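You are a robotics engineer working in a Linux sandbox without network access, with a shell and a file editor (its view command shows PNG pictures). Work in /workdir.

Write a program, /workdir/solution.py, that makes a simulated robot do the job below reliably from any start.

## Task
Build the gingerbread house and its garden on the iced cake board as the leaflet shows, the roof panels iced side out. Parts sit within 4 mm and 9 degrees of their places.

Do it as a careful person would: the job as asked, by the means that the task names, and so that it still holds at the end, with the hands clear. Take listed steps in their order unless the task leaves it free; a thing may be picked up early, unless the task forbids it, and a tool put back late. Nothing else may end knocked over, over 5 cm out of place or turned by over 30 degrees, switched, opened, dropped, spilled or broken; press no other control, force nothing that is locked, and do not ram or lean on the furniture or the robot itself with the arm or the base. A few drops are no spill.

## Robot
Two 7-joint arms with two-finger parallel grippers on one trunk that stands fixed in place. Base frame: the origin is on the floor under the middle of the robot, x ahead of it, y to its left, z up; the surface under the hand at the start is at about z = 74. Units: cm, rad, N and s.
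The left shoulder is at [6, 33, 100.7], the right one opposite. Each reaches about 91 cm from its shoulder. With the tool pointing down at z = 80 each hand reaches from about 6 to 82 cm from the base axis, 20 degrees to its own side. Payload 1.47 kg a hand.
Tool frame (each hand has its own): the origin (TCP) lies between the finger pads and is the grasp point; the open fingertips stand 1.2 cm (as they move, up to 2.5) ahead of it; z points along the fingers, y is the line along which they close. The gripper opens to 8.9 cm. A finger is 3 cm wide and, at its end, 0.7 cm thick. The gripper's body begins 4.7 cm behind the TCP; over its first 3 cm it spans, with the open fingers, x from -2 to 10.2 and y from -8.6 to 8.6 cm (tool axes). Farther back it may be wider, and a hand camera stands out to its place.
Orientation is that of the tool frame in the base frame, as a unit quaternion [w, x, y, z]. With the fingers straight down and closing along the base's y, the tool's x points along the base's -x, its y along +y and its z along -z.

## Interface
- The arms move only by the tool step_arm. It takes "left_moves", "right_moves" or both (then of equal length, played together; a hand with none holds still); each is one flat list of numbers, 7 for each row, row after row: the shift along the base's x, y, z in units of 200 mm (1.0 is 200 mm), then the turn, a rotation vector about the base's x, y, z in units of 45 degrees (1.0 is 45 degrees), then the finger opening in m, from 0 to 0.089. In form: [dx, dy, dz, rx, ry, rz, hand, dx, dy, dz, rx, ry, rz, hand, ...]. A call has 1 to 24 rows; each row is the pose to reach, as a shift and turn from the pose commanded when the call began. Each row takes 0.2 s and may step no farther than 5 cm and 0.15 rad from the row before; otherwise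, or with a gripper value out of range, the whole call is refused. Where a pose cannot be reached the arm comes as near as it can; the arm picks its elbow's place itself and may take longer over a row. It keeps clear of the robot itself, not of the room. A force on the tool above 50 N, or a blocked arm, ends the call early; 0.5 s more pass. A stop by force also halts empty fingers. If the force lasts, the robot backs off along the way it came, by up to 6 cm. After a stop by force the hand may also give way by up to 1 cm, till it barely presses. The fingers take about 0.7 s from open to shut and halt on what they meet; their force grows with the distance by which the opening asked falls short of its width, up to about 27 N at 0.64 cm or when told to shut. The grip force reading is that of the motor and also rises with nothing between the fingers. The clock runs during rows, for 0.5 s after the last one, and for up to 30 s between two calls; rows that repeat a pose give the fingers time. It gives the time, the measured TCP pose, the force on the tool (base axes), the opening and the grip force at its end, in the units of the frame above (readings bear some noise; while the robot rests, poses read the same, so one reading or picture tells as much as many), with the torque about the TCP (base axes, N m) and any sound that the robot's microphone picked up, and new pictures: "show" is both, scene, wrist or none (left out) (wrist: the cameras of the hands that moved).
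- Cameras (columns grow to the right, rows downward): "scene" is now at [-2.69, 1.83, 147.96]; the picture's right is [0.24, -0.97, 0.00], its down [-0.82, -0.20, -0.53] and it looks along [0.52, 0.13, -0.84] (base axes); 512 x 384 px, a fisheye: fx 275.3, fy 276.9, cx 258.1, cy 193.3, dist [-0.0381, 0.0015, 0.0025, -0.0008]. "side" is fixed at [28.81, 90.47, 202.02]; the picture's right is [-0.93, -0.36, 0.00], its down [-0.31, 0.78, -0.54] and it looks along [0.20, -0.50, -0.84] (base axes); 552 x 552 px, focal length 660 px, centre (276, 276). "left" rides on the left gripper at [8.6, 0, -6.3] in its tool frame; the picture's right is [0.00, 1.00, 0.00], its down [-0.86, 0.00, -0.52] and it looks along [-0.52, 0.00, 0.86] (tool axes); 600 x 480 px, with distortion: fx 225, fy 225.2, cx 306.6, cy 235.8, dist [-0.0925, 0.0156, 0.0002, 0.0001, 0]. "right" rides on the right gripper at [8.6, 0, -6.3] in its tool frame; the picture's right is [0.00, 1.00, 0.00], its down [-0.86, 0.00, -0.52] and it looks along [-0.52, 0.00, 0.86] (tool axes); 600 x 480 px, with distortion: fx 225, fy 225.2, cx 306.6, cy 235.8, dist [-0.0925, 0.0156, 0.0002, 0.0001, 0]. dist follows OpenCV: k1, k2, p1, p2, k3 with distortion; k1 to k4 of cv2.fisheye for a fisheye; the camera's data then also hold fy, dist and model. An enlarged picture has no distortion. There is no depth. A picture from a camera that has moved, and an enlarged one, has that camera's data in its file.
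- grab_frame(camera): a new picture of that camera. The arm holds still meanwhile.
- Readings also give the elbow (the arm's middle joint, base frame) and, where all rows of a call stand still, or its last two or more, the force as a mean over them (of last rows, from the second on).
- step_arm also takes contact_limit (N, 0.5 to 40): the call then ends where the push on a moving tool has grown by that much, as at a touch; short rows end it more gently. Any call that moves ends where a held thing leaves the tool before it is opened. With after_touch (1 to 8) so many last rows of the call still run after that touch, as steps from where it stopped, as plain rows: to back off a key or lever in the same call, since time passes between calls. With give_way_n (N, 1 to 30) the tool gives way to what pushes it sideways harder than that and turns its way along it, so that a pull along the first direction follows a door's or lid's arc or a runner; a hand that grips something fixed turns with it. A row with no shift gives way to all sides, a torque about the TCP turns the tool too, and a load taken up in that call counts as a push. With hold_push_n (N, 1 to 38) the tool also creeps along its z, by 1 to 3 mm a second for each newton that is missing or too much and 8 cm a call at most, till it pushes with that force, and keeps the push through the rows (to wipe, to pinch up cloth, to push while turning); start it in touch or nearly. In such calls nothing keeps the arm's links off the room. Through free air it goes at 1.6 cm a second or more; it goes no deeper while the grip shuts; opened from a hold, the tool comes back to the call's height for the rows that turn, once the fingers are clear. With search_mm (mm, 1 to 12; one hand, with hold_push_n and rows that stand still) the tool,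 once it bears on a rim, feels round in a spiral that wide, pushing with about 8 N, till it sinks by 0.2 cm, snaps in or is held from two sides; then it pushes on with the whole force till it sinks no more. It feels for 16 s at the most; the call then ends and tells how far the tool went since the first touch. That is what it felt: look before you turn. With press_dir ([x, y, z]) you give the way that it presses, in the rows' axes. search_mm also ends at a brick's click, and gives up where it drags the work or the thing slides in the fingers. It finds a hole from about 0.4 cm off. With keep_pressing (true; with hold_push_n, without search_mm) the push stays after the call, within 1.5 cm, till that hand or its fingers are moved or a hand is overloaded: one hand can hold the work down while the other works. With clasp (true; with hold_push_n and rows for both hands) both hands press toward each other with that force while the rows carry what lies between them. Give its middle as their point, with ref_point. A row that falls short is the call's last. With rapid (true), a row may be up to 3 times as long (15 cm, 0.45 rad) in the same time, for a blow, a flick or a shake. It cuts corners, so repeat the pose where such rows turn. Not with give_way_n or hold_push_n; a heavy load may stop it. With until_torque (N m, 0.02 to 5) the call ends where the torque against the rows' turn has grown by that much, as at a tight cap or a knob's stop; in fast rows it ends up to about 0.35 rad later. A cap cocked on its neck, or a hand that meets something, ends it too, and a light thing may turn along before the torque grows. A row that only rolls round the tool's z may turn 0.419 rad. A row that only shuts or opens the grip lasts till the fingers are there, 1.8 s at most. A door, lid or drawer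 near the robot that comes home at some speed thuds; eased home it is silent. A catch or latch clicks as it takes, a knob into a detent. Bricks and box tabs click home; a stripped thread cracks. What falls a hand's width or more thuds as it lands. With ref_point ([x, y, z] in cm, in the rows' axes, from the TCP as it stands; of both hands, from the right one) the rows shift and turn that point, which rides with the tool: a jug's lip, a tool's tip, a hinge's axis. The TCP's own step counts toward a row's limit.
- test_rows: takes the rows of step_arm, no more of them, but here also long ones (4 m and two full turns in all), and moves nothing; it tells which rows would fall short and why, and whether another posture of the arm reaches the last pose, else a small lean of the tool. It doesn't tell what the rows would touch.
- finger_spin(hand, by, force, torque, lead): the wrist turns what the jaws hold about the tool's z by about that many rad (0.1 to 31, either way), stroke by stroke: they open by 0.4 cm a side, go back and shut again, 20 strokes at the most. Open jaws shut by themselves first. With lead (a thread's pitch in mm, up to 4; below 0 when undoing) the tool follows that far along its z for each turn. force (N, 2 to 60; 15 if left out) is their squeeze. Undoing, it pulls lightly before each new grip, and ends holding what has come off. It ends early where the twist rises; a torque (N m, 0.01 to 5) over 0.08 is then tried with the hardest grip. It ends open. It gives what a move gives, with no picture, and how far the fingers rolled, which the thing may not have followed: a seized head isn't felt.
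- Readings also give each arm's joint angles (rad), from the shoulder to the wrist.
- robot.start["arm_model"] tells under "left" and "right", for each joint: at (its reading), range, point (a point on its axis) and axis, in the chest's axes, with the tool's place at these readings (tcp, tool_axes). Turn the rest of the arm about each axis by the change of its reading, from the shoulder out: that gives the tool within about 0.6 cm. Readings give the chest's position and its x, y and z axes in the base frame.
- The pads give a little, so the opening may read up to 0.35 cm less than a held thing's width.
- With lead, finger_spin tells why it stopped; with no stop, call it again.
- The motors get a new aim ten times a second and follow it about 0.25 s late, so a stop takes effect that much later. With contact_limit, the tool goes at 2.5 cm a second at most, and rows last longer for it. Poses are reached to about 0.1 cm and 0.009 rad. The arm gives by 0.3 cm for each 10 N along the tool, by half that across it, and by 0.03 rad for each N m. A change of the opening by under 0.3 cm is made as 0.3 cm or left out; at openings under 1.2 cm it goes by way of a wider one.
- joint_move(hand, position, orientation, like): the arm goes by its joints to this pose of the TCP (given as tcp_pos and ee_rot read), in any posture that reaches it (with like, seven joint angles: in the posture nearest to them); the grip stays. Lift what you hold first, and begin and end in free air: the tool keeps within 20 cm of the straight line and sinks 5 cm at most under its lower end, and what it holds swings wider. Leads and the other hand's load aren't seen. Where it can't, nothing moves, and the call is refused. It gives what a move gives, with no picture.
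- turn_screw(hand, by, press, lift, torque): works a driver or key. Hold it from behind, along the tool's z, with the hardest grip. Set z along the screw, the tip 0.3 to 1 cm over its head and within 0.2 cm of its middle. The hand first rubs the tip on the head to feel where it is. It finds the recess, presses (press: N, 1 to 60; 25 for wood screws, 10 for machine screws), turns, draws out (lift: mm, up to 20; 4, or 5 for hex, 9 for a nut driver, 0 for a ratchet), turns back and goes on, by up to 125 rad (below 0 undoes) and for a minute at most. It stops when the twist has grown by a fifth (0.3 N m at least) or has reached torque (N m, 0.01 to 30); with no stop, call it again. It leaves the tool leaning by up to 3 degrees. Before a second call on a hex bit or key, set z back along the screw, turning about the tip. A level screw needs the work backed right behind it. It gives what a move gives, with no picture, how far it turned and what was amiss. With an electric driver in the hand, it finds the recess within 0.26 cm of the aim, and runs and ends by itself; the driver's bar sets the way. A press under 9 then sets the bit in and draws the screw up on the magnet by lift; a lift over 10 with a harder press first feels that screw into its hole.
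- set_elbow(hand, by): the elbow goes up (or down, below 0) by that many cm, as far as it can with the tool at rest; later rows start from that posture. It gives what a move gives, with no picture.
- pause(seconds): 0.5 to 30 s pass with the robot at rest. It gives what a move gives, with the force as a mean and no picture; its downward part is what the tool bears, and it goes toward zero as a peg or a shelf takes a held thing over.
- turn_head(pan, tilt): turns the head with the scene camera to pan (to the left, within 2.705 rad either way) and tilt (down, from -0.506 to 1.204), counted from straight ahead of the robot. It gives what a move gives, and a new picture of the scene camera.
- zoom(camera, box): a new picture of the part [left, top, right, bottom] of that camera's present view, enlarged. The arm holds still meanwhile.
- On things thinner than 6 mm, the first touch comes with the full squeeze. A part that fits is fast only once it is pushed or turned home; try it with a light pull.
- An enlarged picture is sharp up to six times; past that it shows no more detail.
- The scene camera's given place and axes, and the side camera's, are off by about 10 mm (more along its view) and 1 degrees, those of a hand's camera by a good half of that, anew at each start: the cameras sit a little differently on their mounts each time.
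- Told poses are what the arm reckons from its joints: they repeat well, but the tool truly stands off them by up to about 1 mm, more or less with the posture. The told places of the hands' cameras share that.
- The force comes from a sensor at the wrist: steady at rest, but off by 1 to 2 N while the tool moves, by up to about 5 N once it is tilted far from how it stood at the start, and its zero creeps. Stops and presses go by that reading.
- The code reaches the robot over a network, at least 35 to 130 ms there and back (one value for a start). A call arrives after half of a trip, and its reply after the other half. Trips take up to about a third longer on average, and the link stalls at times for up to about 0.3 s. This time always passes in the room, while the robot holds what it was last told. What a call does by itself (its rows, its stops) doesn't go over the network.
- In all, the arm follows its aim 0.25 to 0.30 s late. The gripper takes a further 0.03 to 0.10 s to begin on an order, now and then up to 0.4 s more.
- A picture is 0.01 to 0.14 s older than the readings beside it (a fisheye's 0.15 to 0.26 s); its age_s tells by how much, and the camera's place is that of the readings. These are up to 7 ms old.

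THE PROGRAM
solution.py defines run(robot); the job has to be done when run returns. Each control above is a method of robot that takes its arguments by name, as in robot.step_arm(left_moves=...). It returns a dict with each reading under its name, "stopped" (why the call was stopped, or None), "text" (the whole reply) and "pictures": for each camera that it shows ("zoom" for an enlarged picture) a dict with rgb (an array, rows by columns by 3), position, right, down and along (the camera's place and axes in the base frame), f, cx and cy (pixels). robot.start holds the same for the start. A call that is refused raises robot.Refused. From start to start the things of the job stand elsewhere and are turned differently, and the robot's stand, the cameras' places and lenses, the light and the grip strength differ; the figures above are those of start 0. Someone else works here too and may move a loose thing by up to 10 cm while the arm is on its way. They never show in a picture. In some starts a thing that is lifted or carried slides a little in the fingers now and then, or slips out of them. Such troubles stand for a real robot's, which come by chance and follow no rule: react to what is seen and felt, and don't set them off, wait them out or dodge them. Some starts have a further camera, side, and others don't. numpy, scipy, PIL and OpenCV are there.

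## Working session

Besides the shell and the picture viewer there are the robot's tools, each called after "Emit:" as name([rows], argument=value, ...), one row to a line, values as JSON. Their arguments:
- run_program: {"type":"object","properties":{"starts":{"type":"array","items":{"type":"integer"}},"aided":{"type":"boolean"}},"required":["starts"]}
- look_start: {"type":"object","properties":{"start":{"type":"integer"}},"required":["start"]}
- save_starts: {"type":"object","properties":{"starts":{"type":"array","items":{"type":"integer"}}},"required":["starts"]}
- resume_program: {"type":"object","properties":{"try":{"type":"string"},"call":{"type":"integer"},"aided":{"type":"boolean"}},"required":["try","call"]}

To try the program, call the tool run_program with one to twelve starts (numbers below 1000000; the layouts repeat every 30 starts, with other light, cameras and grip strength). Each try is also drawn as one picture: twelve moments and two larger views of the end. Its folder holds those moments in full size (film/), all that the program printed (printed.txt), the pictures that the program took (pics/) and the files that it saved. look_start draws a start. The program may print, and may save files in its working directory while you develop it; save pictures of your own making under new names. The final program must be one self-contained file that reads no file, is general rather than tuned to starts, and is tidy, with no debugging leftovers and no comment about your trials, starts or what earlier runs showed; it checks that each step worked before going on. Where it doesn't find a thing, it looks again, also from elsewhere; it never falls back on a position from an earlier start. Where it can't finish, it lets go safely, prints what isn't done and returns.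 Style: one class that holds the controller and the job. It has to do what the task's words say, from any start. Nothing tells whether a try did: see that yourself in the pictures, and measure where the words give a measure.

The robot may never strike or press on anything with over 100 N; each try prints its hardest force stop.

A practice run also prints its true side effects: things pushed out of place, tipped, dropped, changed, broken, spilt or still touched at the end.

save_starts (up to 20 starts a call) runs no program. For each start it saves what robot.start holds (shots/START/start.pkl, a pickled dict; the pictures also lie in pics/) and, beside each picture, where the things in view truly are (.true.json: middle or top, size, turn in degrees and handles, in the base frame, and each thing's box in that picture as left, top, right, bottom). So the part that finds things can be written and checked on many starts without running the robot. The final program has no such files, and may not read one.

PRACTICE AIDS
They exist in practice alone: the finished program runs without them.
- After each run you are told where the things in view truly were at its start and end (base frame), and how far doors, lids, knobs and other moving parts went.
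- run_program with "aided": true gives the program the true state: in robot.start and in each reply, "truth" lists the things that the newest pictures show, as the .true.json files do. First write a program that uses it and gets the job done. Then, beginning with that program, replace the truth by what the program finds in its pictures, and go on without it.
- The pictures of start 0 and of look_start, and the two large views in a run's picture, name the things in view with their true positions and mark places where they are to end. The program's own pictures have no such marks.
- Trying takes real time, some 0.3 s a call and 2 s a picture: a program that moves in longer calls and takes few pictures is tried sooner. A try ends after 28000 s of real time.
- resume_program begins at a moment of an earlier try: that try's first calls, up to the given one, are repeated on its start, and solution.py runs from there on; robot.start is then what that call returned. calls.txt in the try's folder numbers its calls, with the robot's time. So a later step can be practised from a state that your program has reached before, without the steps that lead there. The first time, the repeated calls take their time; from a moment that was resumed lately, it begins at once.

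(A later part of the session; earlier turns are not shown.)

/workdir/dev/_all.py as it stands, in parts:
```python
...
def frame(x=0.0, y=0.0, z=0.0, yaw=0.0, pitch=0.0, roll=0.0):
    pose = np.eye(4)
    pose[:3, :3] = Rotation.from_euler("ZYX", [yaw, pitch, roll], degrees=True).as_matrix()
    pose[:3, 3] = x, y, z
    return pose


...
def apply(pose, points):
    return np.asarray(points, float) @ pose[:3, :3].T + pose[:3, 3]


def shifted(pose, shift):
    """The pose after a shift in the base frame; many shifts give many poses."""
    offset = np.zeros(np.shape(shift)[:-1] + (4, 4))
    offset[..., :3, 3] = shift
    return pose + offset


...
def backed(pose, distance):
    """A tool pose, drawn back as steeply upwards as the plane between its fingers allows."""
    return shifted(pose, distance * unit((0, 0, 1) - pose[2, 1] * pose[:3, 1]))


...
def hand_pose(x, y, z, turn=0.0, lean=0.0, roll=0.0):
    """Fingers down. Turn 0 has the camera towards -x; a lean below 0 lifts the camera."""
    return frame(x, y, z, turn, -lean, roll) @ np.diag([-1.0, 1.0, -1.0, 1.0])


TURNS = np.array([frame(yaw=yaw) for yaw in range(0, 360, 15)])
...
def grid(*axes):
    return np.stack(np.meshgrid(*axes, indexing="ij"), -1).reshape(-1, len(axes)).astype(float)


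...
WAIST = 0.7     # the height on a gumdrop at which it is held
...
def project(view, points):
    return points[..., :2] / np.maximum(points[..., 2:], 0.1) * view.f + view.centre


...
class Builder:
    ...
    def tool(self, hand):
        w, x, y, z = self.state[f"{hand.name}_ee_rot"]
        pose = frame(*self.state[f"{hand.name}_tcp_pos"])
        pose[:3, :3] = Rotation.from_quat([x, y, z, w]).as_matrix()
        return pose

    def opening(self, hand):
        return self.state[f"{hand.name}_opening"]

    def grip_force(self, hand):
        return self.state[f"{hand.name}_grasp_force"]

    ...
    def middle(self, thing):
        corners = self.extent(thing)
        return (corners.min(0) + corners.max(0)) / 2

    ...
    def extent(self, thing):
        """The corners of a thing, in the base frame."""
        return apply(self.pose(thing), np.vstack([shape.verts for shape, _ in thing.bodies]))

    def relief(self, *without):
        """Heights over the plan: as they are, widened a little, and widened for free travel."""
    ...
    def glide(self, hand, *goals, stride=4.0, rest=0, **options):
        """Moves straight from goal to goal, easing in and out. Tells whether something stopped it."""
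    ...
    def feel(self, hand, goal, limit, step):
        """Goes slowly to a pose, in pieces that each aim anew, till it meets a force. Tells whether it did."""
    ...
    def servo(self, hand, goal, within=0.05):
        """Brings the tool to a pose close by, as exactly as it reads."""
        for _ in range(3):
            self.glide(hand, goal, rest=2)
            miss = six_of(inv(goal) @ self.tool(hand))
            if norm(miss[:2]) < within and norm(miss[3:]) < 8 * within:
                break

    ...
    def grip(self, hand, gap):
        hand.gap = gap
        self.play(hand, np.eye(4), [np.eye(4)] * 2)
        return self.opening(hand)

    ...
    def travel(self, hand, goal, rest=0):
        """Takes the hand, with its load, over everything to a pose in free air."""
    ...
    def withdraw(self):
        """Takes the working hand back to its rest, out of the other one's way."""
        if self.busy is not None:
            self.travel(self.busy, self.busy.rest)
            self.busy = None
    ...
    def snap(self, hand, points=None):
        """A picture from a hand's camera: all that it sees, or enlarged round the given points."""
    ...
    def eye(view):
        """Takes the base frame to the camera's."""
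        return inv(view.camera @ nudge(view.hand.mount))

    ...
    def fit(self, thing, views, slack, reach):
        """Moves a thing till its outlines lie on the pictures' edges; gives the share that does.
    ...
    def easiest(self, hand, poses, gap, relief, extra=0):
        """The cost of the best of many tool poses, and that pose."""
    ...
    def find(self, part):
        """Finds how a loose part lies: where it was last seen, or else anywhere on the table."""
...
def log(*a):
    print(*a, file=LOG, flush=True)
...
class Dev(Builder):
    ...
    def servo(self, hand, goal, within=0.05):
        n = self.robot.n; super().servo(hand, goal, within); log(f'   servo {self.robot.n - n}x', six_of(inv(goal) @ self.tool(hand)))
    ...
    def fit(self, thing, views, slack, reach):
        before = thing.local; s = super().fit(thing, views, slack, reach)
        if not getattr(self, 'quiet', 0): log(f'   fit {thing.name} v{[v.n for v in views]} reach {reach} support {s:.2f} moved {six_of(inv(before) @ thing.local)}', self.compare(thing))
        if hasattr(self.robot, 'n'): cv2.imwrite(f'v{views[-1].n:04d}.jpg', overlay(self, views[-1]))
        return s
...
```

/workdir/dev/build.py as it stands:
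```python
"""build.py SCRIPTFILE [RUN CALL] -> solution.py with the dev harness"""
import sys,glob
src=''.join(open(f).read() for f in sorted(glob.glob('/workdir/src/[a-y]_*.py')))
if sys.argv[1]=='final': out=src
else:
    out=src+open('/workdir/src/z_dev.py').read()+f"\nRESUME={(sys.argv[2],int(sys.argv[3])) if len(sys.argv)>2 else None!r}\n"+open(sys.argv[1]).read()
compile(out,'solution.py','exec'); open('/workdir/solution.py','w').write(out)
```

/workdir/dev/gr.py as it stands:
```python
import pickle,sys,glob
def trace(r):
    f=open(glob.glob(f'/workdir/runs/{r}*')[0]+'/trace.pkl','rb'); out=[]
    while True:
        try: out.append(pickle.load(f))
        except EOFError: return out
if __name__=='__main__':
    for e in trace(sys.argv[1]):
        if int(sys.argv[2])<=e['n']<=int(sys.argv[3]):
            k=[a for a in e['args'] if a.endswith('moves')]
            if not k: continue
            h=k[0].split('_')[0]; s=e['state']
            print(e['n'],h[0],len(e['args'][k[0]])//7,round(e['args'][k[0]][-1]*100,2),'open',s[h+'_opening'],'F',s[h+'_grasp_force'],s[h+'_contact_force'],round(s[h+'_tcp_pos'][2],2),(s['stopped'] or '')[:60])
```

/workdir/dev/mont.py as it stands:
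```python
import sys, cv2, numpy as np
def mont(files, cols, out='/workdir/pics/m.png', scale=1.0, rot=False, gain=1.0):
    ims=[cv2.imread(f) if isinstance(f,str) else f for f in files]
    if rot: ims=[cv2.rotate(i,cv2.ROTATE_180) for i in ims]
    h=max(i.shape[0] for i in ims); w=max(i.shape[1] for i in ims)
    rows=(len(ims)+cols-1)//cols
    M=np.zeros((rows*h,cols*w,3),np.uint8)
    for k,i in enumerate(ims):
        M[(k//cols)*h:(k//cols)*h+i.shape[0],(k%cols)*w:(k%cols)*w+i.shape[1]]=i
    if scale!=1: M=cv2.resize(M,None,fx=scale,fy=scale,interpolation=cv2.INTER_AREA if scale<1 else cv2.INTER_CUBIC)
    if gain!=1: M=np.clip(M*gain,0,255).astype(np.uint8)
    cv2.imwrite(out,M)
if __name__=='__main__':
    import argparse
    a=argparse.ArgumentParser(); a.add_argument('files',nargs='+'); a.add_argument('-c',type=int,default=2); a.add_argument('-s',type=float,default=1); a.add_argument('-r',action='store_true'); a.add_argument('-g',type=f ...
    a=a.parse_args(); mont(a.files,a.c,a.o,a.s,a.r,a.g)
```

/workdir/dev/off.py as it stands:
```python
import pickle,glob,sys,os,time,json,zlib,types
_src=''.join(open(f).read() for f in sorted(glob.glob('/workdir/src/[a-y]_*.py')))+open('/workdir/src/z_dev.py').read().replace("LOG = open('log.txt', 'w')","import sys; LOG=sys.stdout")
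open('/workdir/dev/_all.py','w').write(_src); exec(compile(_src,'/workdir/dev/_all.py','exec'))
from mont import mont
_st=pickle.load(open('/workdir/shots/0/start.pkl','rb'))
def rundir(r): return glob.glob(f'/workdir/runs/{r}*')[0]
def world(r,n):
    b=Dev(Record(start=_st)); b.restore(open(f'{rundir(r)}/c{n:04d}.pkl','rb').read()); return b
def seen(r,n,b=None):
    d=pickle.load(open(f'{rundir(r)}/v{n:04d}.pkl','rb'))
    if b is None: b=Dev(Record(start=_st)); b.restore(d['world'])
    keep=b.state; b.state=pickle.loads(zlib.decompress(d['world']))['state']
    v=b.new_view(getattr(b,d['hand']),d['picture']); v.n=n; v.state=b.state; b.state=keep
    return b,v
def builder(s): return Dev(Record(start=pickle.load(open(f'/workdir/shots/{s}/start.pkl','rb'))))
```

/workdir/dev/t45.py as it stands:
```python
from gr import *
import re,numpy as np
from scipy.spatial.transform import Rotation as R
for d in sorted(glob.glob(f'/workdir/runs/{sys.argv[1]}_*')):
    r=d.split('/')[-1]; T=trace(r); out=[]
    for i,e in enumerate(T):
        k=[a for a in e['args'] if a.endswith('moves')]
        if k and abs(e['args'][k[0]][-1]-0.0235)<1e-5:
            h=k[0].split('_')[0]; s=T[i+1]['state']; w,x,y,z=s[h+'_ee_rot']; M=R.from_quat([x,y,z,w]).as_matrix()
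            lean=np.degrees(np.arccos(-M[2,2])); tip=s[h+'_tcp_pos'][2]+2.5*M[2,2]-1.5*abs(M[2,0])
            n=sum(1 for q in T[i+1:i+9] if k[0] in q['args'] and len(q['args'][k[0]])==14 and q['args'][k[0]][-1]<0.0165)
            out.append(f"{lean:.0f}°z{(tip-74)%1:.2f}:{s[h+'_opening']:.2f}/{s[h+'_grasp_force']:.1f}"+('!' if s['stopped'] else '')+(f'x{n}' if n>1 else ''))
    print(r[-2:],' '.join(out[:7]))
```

```bash
cd /workdir/dev; python gr.py 034_start14 372 392; python gr.py 034_start14 440 456;  grep -E "fit red|plan|missed|servo|cover" ../runs/034_start14/log.txt | tail -24 | cut -c1-170
```

```text
372 r 24 6.0 open 5.99 F 0.0 [0.5, -0.1, 0.1] 85.47 
373 r 14 6.0 open 5.99 F 0.1 [0.7, -0.4, -0.1] 82.06 
375 r 24 6.0 open 5.99 F 0.1 [0.1, -0.6, -0.7] 80.94 
376 r 12 6.0 open 5.99 F 0.0 [-0.1, -0.3, -0.6] 80.66 
378 r 24 3.0 open 3.0 F 0.1 [-0.2, -0.3, -0.8] 82.03 
379 r 24 3.0 open 3.0 F 0.0 [-0.1, -0.4, -0.8] 83.84 
380 r 7 3.0 open 3.0 F 0.1 [-0.3, -0.3, -0.8] 83.87 
382 r 4 3.0 open 3.0 F 0.0 [0.1, -0.2, -0.7] 81.4 
383 r 14 3.0 open 3.0 F 0.1 [-0.2, -0.5, -0.8] 76.78 
384 r 2 2.35 open 2.32 F 0.0 [-0.6, -0.3, -0.7] 76.78 
385 r 2 1.6 open 1.76 F 2.6 [-0.3, -0.4, -0.6] 76.79 
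386 r 5 1.6 open 1.76 F 3.1 [0.3, -0.2, -1.0] 78.84 
387 r 24 1.6 open 1.76 F 2.3 [-1.7, 0.9, -0.7] 88.84 
388 r 10 1.6 open 1.76 F 2.6 [-1.6, 1.0, -0.5] 80.82 
389 r 17 1.6 open 1.76 F 2.3 [-1.6, 1.1, -0.8] 78.46 
390 r 13 1.6 open 1.76 F 1.6 [-1.3, 0.7, 0.6] 76.77 
391 r 2 3.0 open 3.0 F 0.0 [-1.8, 0.6, -0.6] 76.77 
392 r 10 3.0 open 3.0 F 0.1 [-1.6, 1.0, -0.7] 78.87 
440 r 24 3.0 open 2.97 F 0.1 [-0.6, -0.5, -2.0] 99.98 
441 r 22 3.0 open 2.97 F 0.0 [-0.5, -0.6, -2.0] 83.97 
443 r 4 3.0 open 2.97 F 0.0 [-0.8, -0.6, -1.9] 81.56 
444 r 3 3.0 open 2.97 F 0.0 [-0.4, -0.7, -1.8] 81.44 
445 r 14 3.0 open 2.97 F 0.0 [-0.7, -0.6, -1.9] 77.01 
446 r 2 2.35 open 2.35 F 0.1 [-0.8, -0.5, -2.2] 77.01 
447 r 2 1.6 open 1.6 F 0.0 [-0.8, -0.7, -1.9] 77.0 stopped in row 2 (right hand): the held thing left the tool;
448 r 2 2.0 open 1.99 F 0.0 [-0.8, -0.7, -2.0] 77.0 
449 r 2 1.56 open 1.6 F 0.0 [-0.8, -0.8, -1.8] 77.0 
450 r 2 1.96 open 1.99 F 0.0 [-0.6, -0.6, -2.0] 77.0 
451 r 2 1.52 open 1.51 F 0.1 [-0.8, -0.7, -2.1] 77.0 
452 r 2 1.92 open 1.93 F 0.0 [-0.9, -0.9, -2.1] 77.0 
453 r 2 1.48 open 1.51 F 0.3 [-0.9, -0.6, -1.9] 77.0 
454 r 2 1.88 open 1.93 F 0.1 [-0.5, -0.6, -1.8] 77.0 
455 r 2 3.0 open 3.0 F 0.2 [-0.7, -0.8, -2.0] 77.0 
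456 r 7 3.0 open 3.0 F 0.0 [-0.3, -1.0, -2.1] 82.01 
   servo 1x [ 0.06  0.01 -0.07  0.19  0.23 -0.06]
   missed [-0.06 -0.02  0.06 -0.17  0.18  0.32] 1.88 0.0
   fit red gumdrop v[585, 588] reach 0.45 support 0.66 moved [ 0.01  0.01 -0.    0.    0.    0.  ] 
   fit red gumdrop v[585, 588] reach 0.45 support 0.73 moved [ 0.01  0.07 -0.03  4.26  1.32 -0.  ] 
   fit red gumdrop v[585, 588] reach 0.45 support 0.27 moved [-0.    0.25 -0.17 10.62 -0.   -0.  ] 
   fit red gumdrop v[585, 588] reach 0.45 support 0.56 moved [  0.    -0.18   0.03 -13.55   0.    -0.  ] 
   fit red gumdrop v[585, 588] reach 0.45 support 0.55 moved [ 0.    0.42  0.12 31.41  0.    0.  ] 
   fit red gumdrop v[585, 588] reach 0.45 support 0.24 moved [ -0.    -0.31  -0.17 -22.35  -0.     0.  ] 
   fit red gumdrop v[585, 588] reach 0.45 support 0.19 moved [-0.    0.4  -0.06 22.77 -0.   -0.  ] 
   fit red gumdrop v[585, 588] reach 0.45 support 0.33 moved [  0.    -0.27   0.25 -21.99   0.    -0.  ] 
   fit red gumdrop v[585, 588] reach 0.45 support 0.34 moved [ 0.    0.17  0.19 20.29  0.    0.  ] 
   fit red gumdrop v[585, 588] reach 0.45 support 0.31 moved [ -0.    -0.51  -0.07 -36.47  -0.     0.  ] 
   fit red gumdrop v[585, 588] reach 0.45 support 0.40 moved [  0.18   0.15  -0.15   2.33 -13.23   0.  ] 
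   fit red gumdrop v[585, 588] reach 0.45 support 0.56 moved [ -0.45  -0.24  -0.23 -11.77  12.07  -0.  ] 
   fit red gumdrop v[585, 588] reach 0.45 support 0.49 moved [  0.22   0.28  -0.16  16.22 -26.45   0.  ] 
   fit red gumdrop v[585, 588] reach 0.45 support 0.28 moved [ -0.06  -0.24  -0.16 -16.99  12.61   0.  ] 
   fit red gumdrop v[585, 588] reach 0.45 support 0.39 moved [ 0.25  0.16 -0.1   8.51 12.23 -0.  ] 
   fit red gumdrop v[585, 588] reach 0.45 support 0.58 moved [  0.63  -0.22  -0.17 -10.54  -8.8    0.  ] 
   fit red gumdrop v[585, 588] reach 0.45 support 0.51 moved [ 0.32  0.27 -0.17 14.85 13.44  0.  ] 
   fit red gumdrop v[585, 588] reach 0.45 support 0.35 moved [  0.47  -0.13  -0.13 -14.18   2.08   0.  ] 
   fit red gumdrop v[591] reach 0.5 support 0.62 moved [-0.02  0.07 -0.    0.    0.   -0.  ] 
   coverage 0.85 
   servo 1x [ 0.06 -0.    0.03  0.1   0.1   0.29]
   missed [-0.04 -0.01 -0.01  0.09  0.08 -0.45] 1.93 0.1
```

```bash
cd /workdir/dev; grep -A60 "put tree top" ../runs/034_start17/log.txt | tail -42 | grep -v "fit board" | cut -c1-170 | head -40
```

```text
   fit yellow gumdrop v[341, 344] reach 0.45 support 0.42 moved [  0.    -0.37  -0.12 -22.95   0.     0.  ] 
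   fit yellow gumdrop v[341, 344] reach 0.45 support 0.35 moved [ 0.   -0.12  0.26 -2.84  0.   -0.  ] 
   fit yellow gumdrop v[341, 344] reach 0.45 support 0.19 moved [ 0.    0.45  0.13 36.31  0.    0.  ] 
   fit yellow gumdrop v[341, 344] reach 0.45 support 0.37 moved [ 0.09  0.12 -0.17  5.59 18.48  0.  ] 
   fit yellow gumdrop v[341, 344] reach 0.45 support 0.52 moved [  0.01  -0.47  -0.04 -27.83 -10.09   0.  ] 
   fit yellow gumdrop v[341, 344] reach 0.45 support 0.58 moved [  0.18  -0.03  -0.13   0.4  -20.96  -0.  ] 
   fit yellow gumdrop v[341, 344] reach 0.45 support 0.49 moved [  0.25  -0.09  -0.16  -2.83 -26.25   0.  ] 
   fit yellow gumdrop v[341, 344] reach 0.45 support 0.36 moved [  0.26   0.12  -0.17   7.3  -17.16  -0.  ] 
   fit yellow gumdrop v[341, 344] reach 0.45 support 0.54 moved [  0.08  -0.45  -0.01 -25.71  16.68   0.  ] 
   fit yellow gumdrop v[341, 344] reach 0.45 support 0.55 moved [ 0.17  0.2  -0.12 14.3  11.12  0.  ] 
   fit yellow gumdrop v[341, 344] reach 0.45 support 0.42 moved [ 0.08 -0.03 -0.16 -0.   19.98  0.  ] 
   misplacement [47.22  9.65 -0.33] 8.8
   plan 6.9 right [ 53.74 -38.32  75.07] ypr [0.32 7.2  5.08] [-0.44 -0.24  3.22] ypr [ -99.45   32.58 -170.17]
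   fit yellow gumdrop v[346] reach 0.5 support 0.56 moved [-0.01  0.02 -0.   -0.   -0.    0.  ] 
   coverage 0.91 
   servo 1x [ 0.02  0.04  0.01  0.25  0.08 -0.05]
   missed [ 0.01  0.   -0.   -0.07  0.22  0.22] 1.93 0.0
TROUBLE the yellow gumdrop did not come between the fingers
== #359 t=885 cpu=108 real=1286 trouble
   fit yellow gumdrop v[361, 364] reach 0.45 support 0.59 moved [-0.06  0.05  0.   -0.    0.   -0.  ] 
   fit yellow gumdrop v[361, 364] reach 0.45 support 0.79 moved [-0.09  0.07  0.07  4.59  7.08 -0.  ] 
   fit yellow gumdrop v[361, 364] reach 0.45 support 0.29 moved [ 0.   -0.03 -0.19 -2.12 -0.   -0.  ] 
   fit yellow gumdrop v[361, 364] reach 0.45 support 0.33 moved [ -0.    -0.4    0.11 -30.23  -0.     0.  ] 
   fit yellow gumdrop v[361, 364] reach 0.45 support 0.39 moved [-0.   -0.   -0.03  0.85 -0.   -0.  ] 
   fit yellow gumdrop v[361, 364] reach 0.45 support 0.33 moved [-0.    0.55  0.19 43.59 -0.   -0.  ] 
   fit yellow gumdrop v[361, 364] reach 0.45 support 0.38 moved [ 0.    0.01 -0.23  0.88 -0.    0.  ] 
   fit yellow gumdrop v[361, 364] reach 0.45 support 0.39 moved [  0.    -0.41  -0.11 -25.11   0.     0.  ] 
   fit yellow gumdrop v[361, 364] reach 0.45 support 0.34 moved [ 0.   -0.11  0.25 -3.02  0.   -0.  ] 
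   fit yellow gumdrop v[361, 364] reach 0.45 support 0.19 moved [ 0.    0.44  0.13 34.47  0.    0.  ] 
   fit yellow gumdrop v[361, 364] reach 0.45 support 0.38 moved [ 0.28  0.11 -0.19  5.09  6.   -0.  ] 
   fit yellow gumdrop v[361, 364] reach 0.45 support 0.51 moved [  0.01  -0.47  -0.03 -27.77 -10.44   0.  ] 
   fit yellow gumdrop v[361, 364] reach 0.45 support 0.57 moved [  0.15  -0.04  -0.14   0.41 -19.34  -0.  ] 
   fit yellow gumdrop v[361, 364] reach 0.45 support 0.48 moved [  0.25  -0.06  -0.16  -1.39 -26.23   0.  ] 
   fit yellow gumdrop v[361, 364] reach 0.45 support 0.37 moved [ 0.28  0.02 -0.18  0.89 -8.09 -0.  ] 
   fit yellow gumdrop v[361, 364] reach 0.45 support 0.54 moved [  0.07  -0.43  -0.02 -24.76  16.91   0.  ] 
   fit yellow gumdrop v[361, 364] reach 0.45 support 0.57 moved [ 0.18 -0.03 -0.16  0.76 10.34 -0.  ] 
   fit yellow gumdrop v[361, 364] reach 0.45 support 0.43 moved [ 0.12 -0.03 -0.16 -0.26 18.3   0.  ] 
   misplacement [47.21  9.68 -0.33] 8.4
   plan 7.0 right [ 53.77 -38.32  75.07] ypr [0.29 7.07 4.62] [-0.43 -0.26  3.22] ypr [ -99.56   33.01 -170.42]
   fit yellow gumdrop v[366] reach 0.5 support 0.58 moved [ 0.   -0.02 -0.    0.   -0.    0.  ] 
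```

```bash
cd /workdir/dev; grep -E "fit red|plan|missed" ../runs/034_start14/log.txt | tail -n +10 | grep -m8 -E "red|missed" | cut -c1-170; grep -E "fit yellow|missed" ../runs/034_start17/log.txt | head -6 | cut -c1-170; cat raw.py; cat show.py
```

```text
   fit red gumdrop v[435, 439] reach 0.45 support 1.00 moved [ 0.01 -0.02 -0.    0.   -0.   -0.  ] 
   fit red gumdrop v[442] reach 0.5 support 1.00 moved [ 0.  0.  0. -0.  0.  0.] 
   missed [ 0.02 -0.03  0.02  0.18 -0.02  0.08] 1.93 0.1
   fit red gumdrop v[458, 461] reach 0.45 support 0.66 moved [ 0.01 -0.01 -0.    0.    0.    0.  ] 
   fit red gumdrop v[458, 461] reach 0.45 support 0.74 moved [ 0.01  0.08 -0.06  4.69  1.17 -0.  ] 
   fit red gumdrop v[458, 461] reach 0.45 support 0.29 moved [-0.    0.4  -0.13 21.81 -0.   -0.  ] 
   fit red gumdrop v[458, 461] reach 0.45 support 0.55 moved [  0.    -0.2   -0.   -14.32   0.    -0.  ] 
   fit red gumdrop v[458, 461] reach 0.45 support 0.55 moved [ 0.    0.42  0.09 30.69  0.    0.  ] 
   fit yellow gumdrop v[321, 324] reach 0.45 support 0.89 moved [-0.    0.03  0.   -0.    0.    0.  ] 
   fit yellow gumdrop v[321, 324] reach 0.45 support 1.00 moved [-0.    0.01  0.07  0.12  0.08  0.  ] 
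   fit yellow gumdrop v[326] reach 0.5 support 1.00 moved [-0.02 -0.02 -0.    0.   -0.    0.  ] 
   missed [ 0.05 -0.    0.05  0.1  -0.07  0.09] 1.84 0.1
   fit yellow gumdrop v[341, 344] reach 0.45 support 0.62 moved [-0.06  0.05  0.    0.    0.   -0.  ] 
   fit yellow gumdrop v[341, 344] reach 0.45 support 0.78 moved [-0.09  0.07  0.07  5.05  7.21 -0.  ] 
from off import *
r=sys.argv[1]; ims=[]
for n in sys.argv[3:]:
    d=pickle.load(open(f'{rundir(r)}/v{int(n):04d}.pkl','rb')); im=d['picture']['rgb'][::-1,::-1,::-1].copy(); im=cv2.resize(im,(400,320),interpolation=cv2.INTER_AREA)
    cv2.putText(im,f"{n} {d['hand']}",(5,18),0,0.6,(0,0,255),2); ims.append(im)
mont(ims,int(sys.argv[2]))
import re,sys,glob
def show(r,pat,before,after,k=0):
    L=[l for l in open(glob.glob(f'/workdir/runs/{r}*')[0]+'/log.txt').read().split('\n') if 'servo' not in l]
    i=[j for j,l in enumerate(L) if re.search(pat,l)][k]
    for l in L[max(i-before,0):i+after]: print(re.sub(' +',' ',l)[:165])
a=sys.argv; show(a[1],a[2],int(a[3]),int(a[4]),int(a[5]) if len(a)>5 else 0)
```

```bash
cd /workdir/dev; cat > t51.py <<'E'
from off import *
ims=[]
for r,name,ns in (('034_start14','red',(435,439,442,458,461)),('034_start17','yellow',(321,324,326,341,344))):
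    for n in ns:
        b,v=seen(r,n); g=next(p for p in b.parts if name in p.name)
        pt=b.middle(g) if g.local is not None else g.near
        c=apply(b.eye(v),pt[None]); px=project(v,c)[0]; k=300/(3.0*v.f/c[0,2])
        im=cv2.warpAffine(v.rgb[:,:,::-1].copy(),np.array([[-k,0,150+k*px[0]],[0,-k,150+k*px[1]]]),(300,300),flags=cv2.INTER_CUBIC)
        cv2.putText(im,str(n),(5,18),0,0.6,(0,0,255),2); ims.append(im)
mont(ims,5)
E
python t51.py; python gr.py 034_start17 327 339
```

```text
327 r 4 3.0 open 3.01 F 0.1 [-0.4, 0.6, 2.5] 82.86 
328 r 15 3.0 open 3.01 F 0.1 [0.0, 0.4, 2.9] 78.21 
329 r 2 2.35 open 2.32 F 0.0 [-0.1, 0.4, 2.7] 78.22 
330 r 2 1.6 open 1.67 F 1.7 [-0.2, 0.5, 2.9] 78.22 
331 r 2 2.0 open 1.96 F 0.0 [-0.2, 0.5, 2.5] 78.22 
332 r 2 1.56 open 1.57 F 0.0 [-0.1, 0.5, 2.7] 78.22 stopped in row 2 (right hand): the held thing left the tool;
333 r 2 1.96 open 1.96 F 0.0 [-0.3, 0.4, 2.6] 78.22 
334 r 2 1.52 open 1.51 F 1.5 [-0.2, 0.5, 2.7] 78.22 
335 r 2 1.92 open 1.93 F 0.1 [-0.3, 0.5, 2.7] 78.22 
336 r 2 1.48 open 1.57 F 0.7 [-0.2, 0.4, 2.7] 78.22 
337 r 2 1.88 open 1.84 F 0.1 [-0.2, 0.5, 2.7] 78.22 
338 r 2 3.0 open 3.04 F 0.0 [0.0, 0.6, 2.6] 78.22 
339 r 7 3.0 open 3.04 F 0.1 [0.0, 0.5, 2.5] 83.18 
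```

View /workdir/pics/m.png

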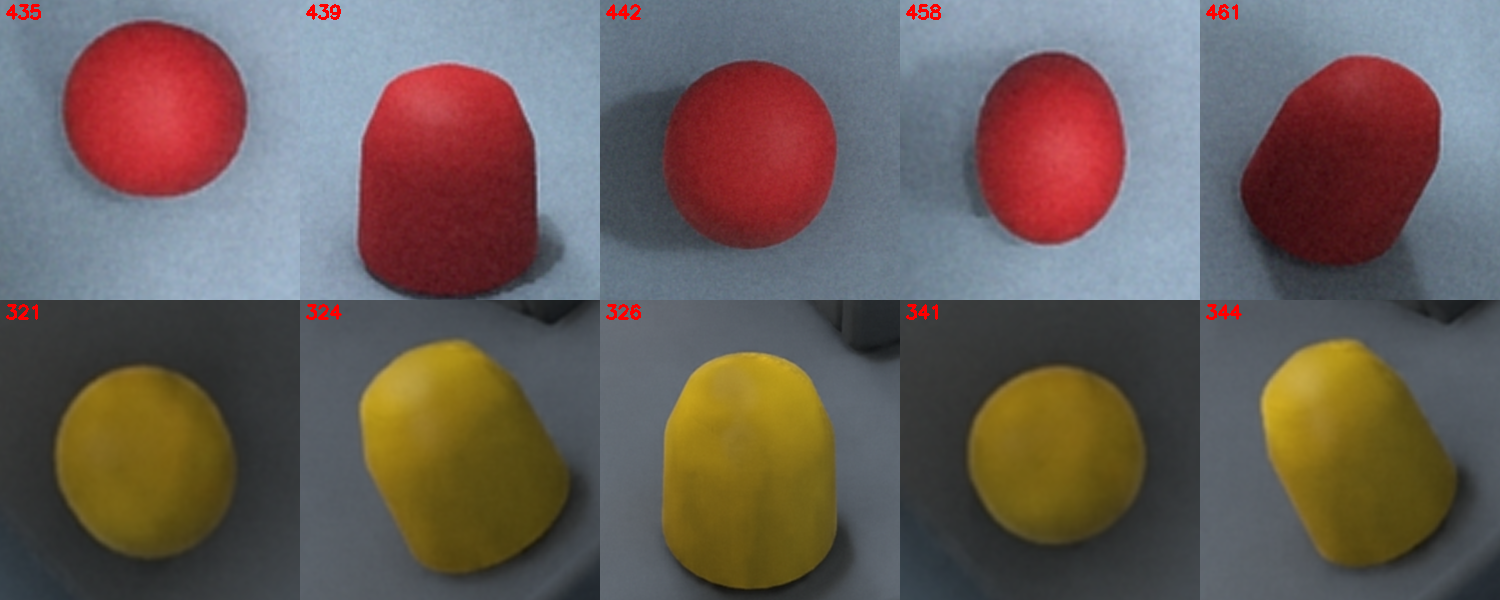

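```bash
cd /workdir/dev; cat > t52.py <<'E'
from gr import *
import numpy as np,collections
from scipy.spatial.transform import Rotation as R
stats=collections.Counter()
for d in sorted(glob.glob('/workdir/runs/0*')):
    r=d.split('/')[-1]
    try: T=trace(r)
    except Exception: continue
    last={}
    for i,e in enumerate(T):
        for k in [a for a in e['args'] if a.endswith('moves')]:
            h=k.split('_')[0]; g=e['args'][k][-1]*100; s=e['state']; o,f=s[h+'_opening'],s[h+'_grasp_force']; p=last.get(h); last[h]=(g,o,f)
            if p is None or g==p[0]: continue
            w,x,y,z=s[h+'_ee_rot']; lean=np.degrees(np.arccos(-R.from_quat([x,y,z,w]).as_matrix()[2,2]))
            odd=f<1 and abs(o-g)>0.15; lost='left the tool' in (s['stopped'] or '')
            if 1.3<g<1.66 and g<p[0]: stats[(round(p[0]-g,1),lean>15)]+=1
            if odd or lost and g>0.1: print(r,e['n'],h[0],f'{p[0]:.2f}/{p[1]:.2f} -> {g:.2f}: {o:.2f} F{f} lean {lean:.0f} dt {s["t"]-T[i-1]["state"]["t"]:.2f}','LOST'*lost)
print(sorted(stats.items()))
E
python t52.py | tail -40
```

```text
034_start10 581 r 2.35/2.35 -> 1.60: 1.73 F1.3 lean 30 dt 1.80 LOST
034_start10 583 r 2.00/1.99 -> 1.56: 1.68 F2.7 lean 30 dt 1.90 LOST
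034_start10 609 r 2.35/2.35 -> 1.60: 1.73 F1.3 lean 29 dt 1.70 LOST
034_start10 640 l 2.35/2.33 -> 1.60: 1.73 F3.2 lean 0 dt 1.80 LOST
034_start12 366 l 2.35/2.30 -> 1.60: 1.63 F0.3 lean 36 dt 1.60 LOST
034_start12 418 l 2.00/1.95 -> 1.56: 2.53 F0.3 lean 18 dt 1.80 
034_start14 409 r 2.00/1.96 -> 1.56: 2.52 F0.1 lean 24 dt 1.80 
034_start14 447 r 2.35/2.35 -> 1.60: 1.60 F0.0 lean 36 dt 2.00 LOST
034_start16 474 r 2.35/2.32 -> 1.60: 1.64 F2.1 lean 0 dt 1.70 LOST
034_start17 332 r 2.00/1.96 -> 1.56: 1.57 F0.0 lean 36 dt 1.80 LOST
035_start14 484 r 2.80/2.83 -> 3.00: 2.83 F0.0 lean 30 dt 1.80 
[((0.4, np.False_), 9), ((0.4, np.True_), 78), ((0.7, np.False_), 9), ((0.7, np.True_), 15), ((0.8, np.False_), 67), ((0.8, np.True_), 48)]/workdir/dev/t52.py:14: RuntimeWarning: invalid value encountered in arccos
  w,x,y,z=s[h+'_ee_rot']; lean=np.degrees(np.arccos(-R.from_quat([x,y,z,w]).as_matrix()[2,2]))
```

```bash
cd /workdir/dev; cat > s4.py <<'E'
def script(b):
    b.quiet=1; hand=b.right
    def pose_for(g,lean,offset,zc,facing):
        L=np.radians(lean); depth=(WAIST-zc-1.5*abs(np.sin(L))+offset*np.sin(L))/np.cos(L)
        return shifted(facing@hand_pose(0,0,0,0,lean)@frame(-offset,0,depth-2.5),apply(b.pose(g),(0,0,WAIST)))
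    def goto(name,lean,offset):
        g=next(p for p in b.parts if name in p.name); g.loose=True; b.find(g); relief=b.relief(g)
        facing=TURNS[np.argmin([b.easiest(hand,pose_for(g,lean,offset,0.32,f),3.0,relief)[0] for f in TURNS])]
        hand.gap=3.0; b.travel(hand,backed(pose_for(g,lean,offset,0.32,facing),5),rest=2)
        b.fit(g,[b.snap(hand,np.vstack([b.extent(g)+1.5*w for w in grid((-1,1),(-1,1),(0,))]))],(0.5,0.5,0,0,0,0),0.5)
        pose=pose_for(g,lean,offset,0.32,facing); b.servo(hand,backed(pose,2.5),0.08); b.feel(hand,pose,3,0.35); return g
    for name,lean,offset,step in (('orange',0,0,0.32),('purple',0,0,0.75),('yellow',36,1.1,0.32)):
        g=goto(name,lean,offset)
        for ask in (1.68,1.64,1.60,1.56,1.52,1.48,1.44,1.40):
            out=[]
            for _ in range(5):
                b.grip(hand,ask+step); pre=b.opening(hand); b.grip(hand,ask)
                out.append(f"{pre:.2f}>{b.opening(hand):.2f}/{b.grip_force(hand):.1f}"+'!'*bool(b.state['stopped']))
            log('SQ',name,ask,' '.join(out))
        b.grip(hand,3.0); b.glide(hand,backed(b.tool(hand),5),stride=1.0,rest=2)
        log('SUPPORT',b.fit(g,[b.snap(hand,np.vstack([b.extent(g)+1.5*w for w in grid((-1,1),(-1,1),(0,))]))],(0.5,0.5,0,0,0,0),0.5),b.robot.n)
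    b.withdraw()
E
cd ..; python dev/build.py dev/s4.py 034_start14 371
```

```text
(no output)
```

Emit:
resume_program(try="034_start14", call=371, aided=true)

```text
start 14: the program ran to its end; ended at 1370 s after 280 calls; force stops 0; side effects: none; picture: runs/036_start14/film.png
truly, at the start (base frame, cm): iced cake board middle [62.4, 0.8, 75.0], turned -93.0 degrees; gingerbread wall middle [47.6, 41.3, 78.2], turned -96.0 degrees; gingerbread gable middle [64.8, 33.0, 80.9], turned -96.0 degrees; gingerbread roof panel middle [52.9, 34.3, 79.2], turned -96.0 degrees; tree foot middle [71.0, -26.0, 77.5], turned -90.0 degrees; tree top middle [76.5, -26.0, 78.8], turned -90.0 degrees; gingerbread man middle [65.5, -26.0, 78.1], turned -90.0 degrees; gingerbread fence middle [60.0, -25.5, 76.6], turned -90.0 degrees; gingerbread wall middle [46.3, 28.5, 78.2], turned -96.0 degrees; gingerbread gable middle [70.3, 32.5, 80.9], turned -96.0 degrees; gingerbread roof panel middle [58.7, 33.7, 79.2], turned -96.0 degrees; tree foot middle [71.0, -36.0, 77.5], turned -90.0 degrees; tree top middle [76.5, -36.0, 78.8], turned -90.0 degrees; gingerbread man middle [65.5, -36.0, 78.1], turned -90.0 degrees; gingerbread fence middle [60.0, -36.5, 76.6], turned -90.0 degrees; candy stick middle [60.3, 23.0, 76.3], turned -6.0 degrees
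truly, at the end (base frame, cm): iced cake board middle [48.9, 0.8, 75.0], turned -93.0 degrees; gingerbread gable middle [56.9, 0.4, 81.3], turned -92.0 degrees; gingerbread roof panel middle [53.5, 3.8, 84.4], turned 177.0 degrees; tree top middle [53.9, 11.6, 79.2], turned -93.0 degrees; gingerbread man middle [61.1, -27.5, 78.1], turned -90.0 degrees; gingerbread fence middle [55.6, -27.0, 76.6], turned -90.0 degrees; gingerbread wall middle [53.2, -3.9, 78.6], turned 177.0 degrees; gingerbread gable middle [49.8, 0.7, 81.3], turned 88.0 degrees; gingerbread roof panel middle [53.3, -2.7, 84.4], turned -3.0 degrees; tree foot middle [52.9, -10.3, 77.9], turned -3.0 degrees; tree top middle [53.0, -10.4, 79.2], turned -93.0 degrees; gingerbread man middle [61.1, -37.5, 78.1], turned -90.0 degrees; gingerbread fence middle [55.6, -38.0, 76.6], turned -90.0 degrees; candy stick middle [53.3, 0.6, 87.8], turned -3.0 degrees; red gumdrop middle [79.8, -3.2, 74.9], turned 148.0 degrees; yellow gumdrop middle [73.5, -49.2, 74.8], turned -149.0 degrees
```

```bash
cd /workdir/runs/036_start14; grep -v -E "servo|stopped" log.txt | cut -c1-170
```

```text
SQ orange 1.68 1.99>1.76/1.2 2.04>1.71/1.9 1.99>1.76/1.1 2.04>1.71/1.8 1.99>1.76/0.8
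SQ orange 1.64 2.04>1.71/2.9 1.99>1.71/2.3 1.99>1.71/2.9 1.99>1.71/2.5 1.99>1.71/2.9
SQ orange 1.6 1.99>1.71/3.0 1.99>1.71/2.1 1.99>1.71/2.9 1.99>1.71/3.5 1.99>1.71/3.0
SQ orange 1.56 1.71>1.71/4.1 1.85>1.71/3.4 1.99>1.71/3.5 1.88>1.71/3.3 1.88>1.68/10.1
SQ orange 1.52 1.85>1.68/5.9 1.93>1.68/6.2 1.93>1.71/3.3 1.71>1.71/3.5 1.71>1.71/3.8
SQ orange 1.48 1.71>1.68/7.0 1.68>1.68/7.2 1.68>1.68/7.2 1.68>1.68/6.7 1.68>1.68/7.1
SQ orange 1.44 1.68>1.68/7.3 1.68>1.68/7.6 1.68>1.68/6.8 1.68>1.68/6.9 1.68>1.68/7.4
SQ orange 1.4 1.68>1.68/8.0 1.68>1.68/7.7 1.68>1.68/8.0 1.68>1.68/7.9 1.68>1.68/8.4
SUPPORT 1.0 462
SQ purple 1.68 2.41>1.71/0.0 2.44>1.71/1.9 2.41>1.71/1.3 2.41>1.71/0.0 2.44>1.71/2.1
SQ purple 1.64 2.41>1.68/2.8 2.35>1.71/1.0 2.41>1.71/2.1 2.35>1.71/0.7 2.41>1.71/1.8
SQ purple 1.6 2.41>1.68/2.3 2.35>1.68/2.7 2.35>1.68/2.2 2.35>1.68/3.0 2.35>1.68/2.7
SQ purple 1.56 2.27>1.68/2.8 2.24>1.68/2.8 2.27>1.68/2.7 2.27>1.68/3.3 2.24>1.68/3.2
SQ purple 1.52 2.27>1.68/5.8 2.21>1.68/3.8 2.24>1.68/5.9 2.21>1.68/3.9 2.24>1.68/6.1
SQ purple 1.48 2.21>1.68/6.2 2.21>1.68/6.3 2.21>1.68/6.6 2.21>1.68/5.9 2.21>1.68/6.8
SQ purple 1.44 2.21>1.68/6.1 2.21>1.68/5.6 2.24>1.68/5.3 2.24>1.68/5.7 2.24>1.68/5.5
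SQ purple 1.4 2.13>1.65/9.0 2.21>1.65/7.7 2.07>1.65/7.2 2.07>1.65/7.4 2.13>1.65/7.4
SUPPORT 1.0 556
SQ yellow 1.68 2.04>1.88/6.9 2.13>1.88/6.2 2.13>1.88/6.1 1.88>1.88/5.5 1.88>1.88/6.3
SQ yellow 1.64 1.88>1.88/5.5 1.88>1.88/5.7 1.88>1.88/5.9 1.88>1.88/6.5 1.88>1.88/6.0
SQ yellow 1.6 1.88>1.88/7.7 1.88>1.88/6.9 1.88>1.88/8.3 1.88>1.88/7.8 1.88>1.88/6.9
SQ yellow 1.56 1.88>1.88/8.5 1.88>1.88/8.0 1.88>1.88/8.2 1.88>1.88/8.1 1.88>1.88/8.0
SQ yellow 1.52 1.88>1.85/10.2 1.93>1.85/10.7 1.93>1.85/10.4 1.93>1.85/10.2 1.93>1.85/11.2
SQ yellow 1.48 1.93>1.85/12.9 1.79>1.79/10.1 1.88>1.79/12.2 1.88>1.79/11.3 1.88>1.79/11.5
SQ yellow 1.44 1.88>1.79/11.7 1.88>1.79/13.3 1.88>1.79/11.2 1.88>1.79/10.9 1.88>1.79/10.9
SQ yellow 1.4 1.88>1.79/13.0 1.88>1.79/13.7 1.88>1.79/13.2 1.88>1.79/13.1 1.88>1.79/13.4
SUPPORT 0.4965034965034965 649
== #651 t=1369 cpu=27 real=677 end
```

```bash
cd /workdir/dev; python - <<'E'
from gr import *
for r,ns in (('034_start14',(409,447)),('034_start10',(640,))):
    for e in trace(r):
        if e['n'] in ns: print(r,e['n'],e['text'][:420].replace('\n',' | '),'\n')
E
python gr.py 034_start10 580 585; python gr.py 034_start12 365 371; python gr.py 034_start12 415 422;  python gr.py 034_start16 473 478; python t45.py 034; for s in 10 11 12 13 14 15 16 17 18 19 30 37; do python - <<E
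from gr import *
import numpy as np
print($s, np.median([e['state']['left_grasp_force'] for e in trace('034_start$s') if e['state'].get('left_grasp_force',0)>10]),end='; ')
E
done
```

```text
034_start14 409 t: 1054.3 | left_tcp_pos: [29.99, 59.98, 105.96] | left_ee_rot: [0.003, 1.0, 0.0, 0.003] | left_contact_force: [0.3, -0.7, 0.7] | left_mean force: [0.3, -0.81, 0.64] | left_moment: [0.09, 0.04, 0.0] | left_opening: 1.57 | left_grasp_force: 0.1 | left_joint angles: [-0.288, -0.452, -0.449, 2.161, -0.185, 1.396, -0.663] | left_elbow: [-2.78, 32.8, 129.12] | right_tcp_pos: [39.92, -25.76, 77.24] | right_ee_rot: [-0.124, 0.776, -0.596, -0.164 

034_start14 447 t: 1149.1 | left_tcp_pos: [29.99, 59.98, 105.96] | left_ee_rot: [0.003, 1.0, 0.0, 0.003] | left_contact_force: [0.2, -0.9, 0.8] | left_mean force: [0.32, -0.82, 0.79] | left_moment: [0.12, 0.03, 0.0] | left_opening: 1.57 | left_grasp_force: 0.0 | left_joint angles: [-0.288, -0.452, -0.449, 2.161, -0.185, 1.396, -0.663] | left_elbow: [-2.78, 32.8, 129.12] | right_tcp_pos: [79.55, -3.35, 77.0] | right_ee_rot: [-0.042, 0.943, 0.124, 0.306] | r 

034_start10 640 t: 1755.1 | left_tcp_pos: [44.29, 14.19, 76.8] | left_ee_rot: [0.003, 0.793, 0.609, 0.0] | left_contact_force: [0.2, -0.1, 0.3] | left_mean force: [0.27, -0.08, 0.36] | left_moment: [0.02, -0.02, 0.01] | left_opening: 1.73 | left_grasp_force: 3.2 | left_joint angles: [0.204, 0.243, 0.241, 2.414, -0.115, 0.49, 1.848] | left_elbow: [17.5, 29.29, 127.89] | right_tcp_pos: [35.98, -45.99, 106.02] | right_ee_rot: [-0.001, 1.0, -0.002, -0.002] | r 

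580 r 2 2.35 open 2.35 F 0.0 [-0.2, 0.5, -0.1] 78.27 
581 r 2 1.6 open 1.73 F 1.3 [-0.1, 0.6, -0.1] 78.27 stopped in row 2 (right hand): the held thing left the tool;
582 r 2 2.0 open 1.99 F 0.0 [0.1, 0.6, -0.3] 78.27 
583 r 2 1.56 open 1.68 F 2.7 [0.0, 0.7, -0.2] 78.26 stopped in row 2 (right hand): the held thing left the tool;
584 r 5 1.56 open 1.68 F 2.8 [0.1, 0.5, -0.4] 80.23 
585 r 24 1.56 open 1.68 F 2.6 [0.0, 0.4, 0.0] 85.67 
365 l 2 2.35 open 2.3 F 0.1 [-1.7, 0.3, -0.4] 78.22 
366 l 2 1.6 open 1.63 F 0.3 [-1.6, 0.2, -0.4] 78.3 stopped in row 2 (left hand): the held thing left the tool; 
367 l 2 2.0 open 1.98 F 0.0 [-1.5, 0.5, -0.6] 78.29 
368 l 2 1.56 open 1.6 F 1.9 [-1.5, 0.5, -0.5] 78.29 
369 l 2 1.96 open 1.98 F 0.1 [-1.5, 0.5, -0.4] 78.29 
370 l 2 1.52 open 1.6 F 2.6 [-1.5, 0.4, -0.5] 78.29 
371 l 5 1.52 open 1.6 F 2.7 [-1.7, 0.5, -0.6] 80.31 
415 l 2 2.35 open 2.37 F 0.0 [-0.6, -0.2, 0.0] 77.04 
416 l 2 1.6 open 1.66 F 1.9 [-0.7, -0.2, 0.0] 77.04 
417 l 2 2.0 open 1.95 F 0.0 [-0.6, -0.2, 0.0] 77.04 
418 l 2 1.56 open 2.53 F 0.3 [-0.8, -0.1, -0.1] 77.05 
419 l 2 1.96 open 1.98 F 0.1 [-0.8, -0.3, -0.2] 77.05 
420 l 2 1.52 open 1.6 F 1.9 [-0.8, -0.2, -0.1] 77.05 
421 l 2 1.92 open 1.89 F 0.1 [-0.8, -0.2, -0.2] 77.05 
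422 l 2 1.48 open 1.6 F 2.3 [-0.8, -0.2, -0.2] 77.05 
473 r 2 2.35 open 2.32 F 0.0 [0.2, -1.2, 0.5] 77.82 
474 r 2 1.6 open 1.64 F 2.1 [0.3, -1.1, 0.5] 77.82 stopped in row 2 (right hand): the held thing left the tool;
475 r 2 2.0 open 2.0 F 0.0 [0.3, -1.1, 0.5] 77.82 
476 r 2 1.56 open 1.64 F 1.6 [0.2, -1.1, 0.5] 77.82 
477 r 2 1.96 open 2.0 F 0.1 [0.2, -1.1, 0.7] 77.82 
478 r 2 1.52 open 1.64 F 2.1 [0.3, -1.0, 0.5] 77.82 
10 0°z0.10:1.73/2.0x2 0°z0.06:1.76/3.0 30°z0.35:1.73/1.3!x2 29°z0.34:1.73/1.3!x3 0°z0.29:1.73/3.2! 6°z0.24:1.73/2.8
11 0°z0.07:1.77/3.9 0°z0.12:1.71/2.9 30°z0.30:1.68/2.2x2 0°z0.05:1.71/3.4 0°z0.11:1.71/3.7 0°z0.05:1.77/3.1 0°z0.11:1.71/2.3
12 0°z0.09:1.76/2.4 30°z0.39:1.66/2.3 36°z0.39:1.63/0.3!x3 32°z0.90:1.63/1.0x3 18°z0.20:1.66/1.9x4 6°z0.38:1.73/1.4x2
13 30°z0.32:1.68/1.5x3 26°z0.88:1.68/2.3 36°z0.32:1.68/2.0x3 0°z0.30:1.71/2.9 6°z0.31:1.75/2.3
14 12°z0.03:1.76/2.6 24°z0.35:1.68/1.7x4 36°z0.10:1.60/0.0!x4 36°z0.15:1.60/0.1x4 36°z0.09:1.60/0.0x4 36°z0.11:1.60/0.1x4 36°z0.13:1.65/0.0x4
15 30°z0.33:1.70/2.3 42°z0.13:1.70/1.9x3 30°z0.36:1.70/2.6 0°z0.28:1.70/3.0x2 nan°z0.31:1.70/2.3
16 12°z0.13:1.72/3.0 36°z0.30:1.68/2.4x2 nan°z0.20:1.72/3.0 24°z0.30:1.68/1.7x3 0°z0.32:1.64/2.1!x4 36°z0.29:1.72/2.2x2
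17 1°z0.16:1.73/2.5 36°z0.32:1.67/1.7x4 36°z0.37:1.64/0.0x4 36°z0.43:1.60/0.0x4 36°z0.47:1.60/0.0x4 36°z0.39:1.64/0.0x4 36°z0.39:1.60/0.0x4
18 0°z0.04:1.72/3.3 24°z0.29:1.68/2.5 0°z0.17:1.72/3.5 24°z0.39:1.68/3.0 0°z0.33:1.68/2.7 0°z0.25:1.72/3.0
19 0°z0.13:1.71/2.6 12°z0.06:1.77/4.3 0°z0.10:1.71/2.7 30°z0.26:1.71/3.0 0°z0.08:1.71/2.8 24°z0.31:1.71/2.1x2 24°z0.35:1.71/2.7
30 6°z0.06:1.73/2.6 30°z0.28:1.68/2.0x3 27°z0.21:1.68/1.0x2 6°z0.08:1.85/4.9 12°z0.09:1.75/3.9 30°z0.33:1.73/1.5x3 0°z0.36:1.73/1.7x2
37 0°z0.15:1.77/2.8x2 6°z0.33:1.71/1.8x3 0°z0.17:1.71/3.3 48°z0.32:1.67/2.7 18°z0.39:1.67/3.1 21°z0.98:1.67/2.8 36°z0.35:1.67/2.7
10 20.8; 11 27.4; 12 27.5; 13 19.8; 14 27.4; 15 17.6; 16 24.7; 17 27.5; 18 27.4; 19 27.4; 30 22.7; 37 27.6; /workdir/dev/t45.py:10: RuntimeWarning: invalid value encountered in arccos
  lean=np.degrees(np.arccos(-M[2,2])); tip=s[h+'_tcp_pos'][2]+2.5*M[2,2]-1.5*abs(M[2,0])
```

```bash
cd /workdir/runs; for s in 10 11 12 13 14 15 16 17 18 19 30 37; do echo "$s: $(grep -E 'TROUBLE|left the tool' 034_start$s/log.txt | sed 's/TROUBLE the //; s/stopped: stopped in row .*left the tool.*/LOST/' | cut -c1-50 | uniq -c | tr -s ' ' | tr '\n' ';' | cut -c1-330)"; done; cd ../dev; python gr.py 034_start14 143 153; for r in $(ls -d ../runs/0[12]*_start*); do n=$(grep -c "left the tool" $r/log.txt 2>/dev/null); [ "$n" != "0" ] && echo -n "$(basename $r):$n "; done
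```

```text
10:  7 left camera's views of the board do not agree; 1 tree top did not go into its place; 1 #581 LOST; 1 #583 LOST; 1 #609 LOST; 1 #640 LOST; 1 man did not go into its place; 1 TROUBLE no way to place the man;
11:  1 roof panel does not sit in its place; 8 TROUBLE no way to bring the red gumdrop to its pla;
12:  1 #366 LOST;
13: 
14:  1 #152 LOST; 1 gable has slipped out of the fingers; 1 #447 LOST; 8 red gumdrop did not come between the fingers;
15:  1 wall did not go into its place; 1 roof panel does not sit in its place;
16:  1 TROUBLE no way to take the yellow gumdrop; 1 #474 LOST;
17:  1 #332 LOST; 8 yellow gumdrop did not come between the fingers;
18:  1 man did not go into its place;
19: 
30: 
37:  1 gable did not go into its place; 1 man did not go into its place;
143 l 5 0.0 open 0.64 F 27.1 [0.0, -0.1, -0.1] 87.69 
144 l 24 0.0 open 0.64 F 27.4 [0.2, 0.0, 0.0] 99.68 
145 l 8 0.0 open 0.64 F 27.7 [-0.1, -0.1, -0.2] 95.88 
147 l 10 0.0 open 0.64 F 27.3 [0.0, -0.3, -0.2] 92.88 
148 l 3 0.0 open 0.64 F 27.3 [0.0, -0.3, 0.0] 92.72 
149 l 17 0.0 open 0.64 F 27.0 [-0.1, -0.2, 0.0] 90.57 
150 l 18 0.0 open 0.64 F 27.2 [0.4, -0.1, 0.6] 89.24 stopped in row 15 (left hand): the force on the tool changed
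151 l 13 0.0 open 0.64 F 27.3 [0.1, 0.0, -0.3] 95.93 
152 l 24 0.0 open 0.0 F 22.6 [-0.2, -0.3, 0.7] 103.18 stopped in row 11 (left hand): the held thing left the tool;
153 l 2 3.0 open 3.0 F 0.0 [0.0, -0.1, 0.5] 103.17 
010_start0: 010_start30: 010_start60: 011_start0: 011_start1: 011_start2: 011_start3: 011_start4: 011_start5: 011_start6: 011_start7: 011_start8: 011_start9: 016_start6:1 020_start33:1 020_start8:4 024_start8:1 025_start30:1 025_start33:4 025_start6:1 026_start30:1 026_start31:1 028_start30:1 028_start32:1 028_start33:2 028_start34:2 028_start37:1 028_start39:1 
```

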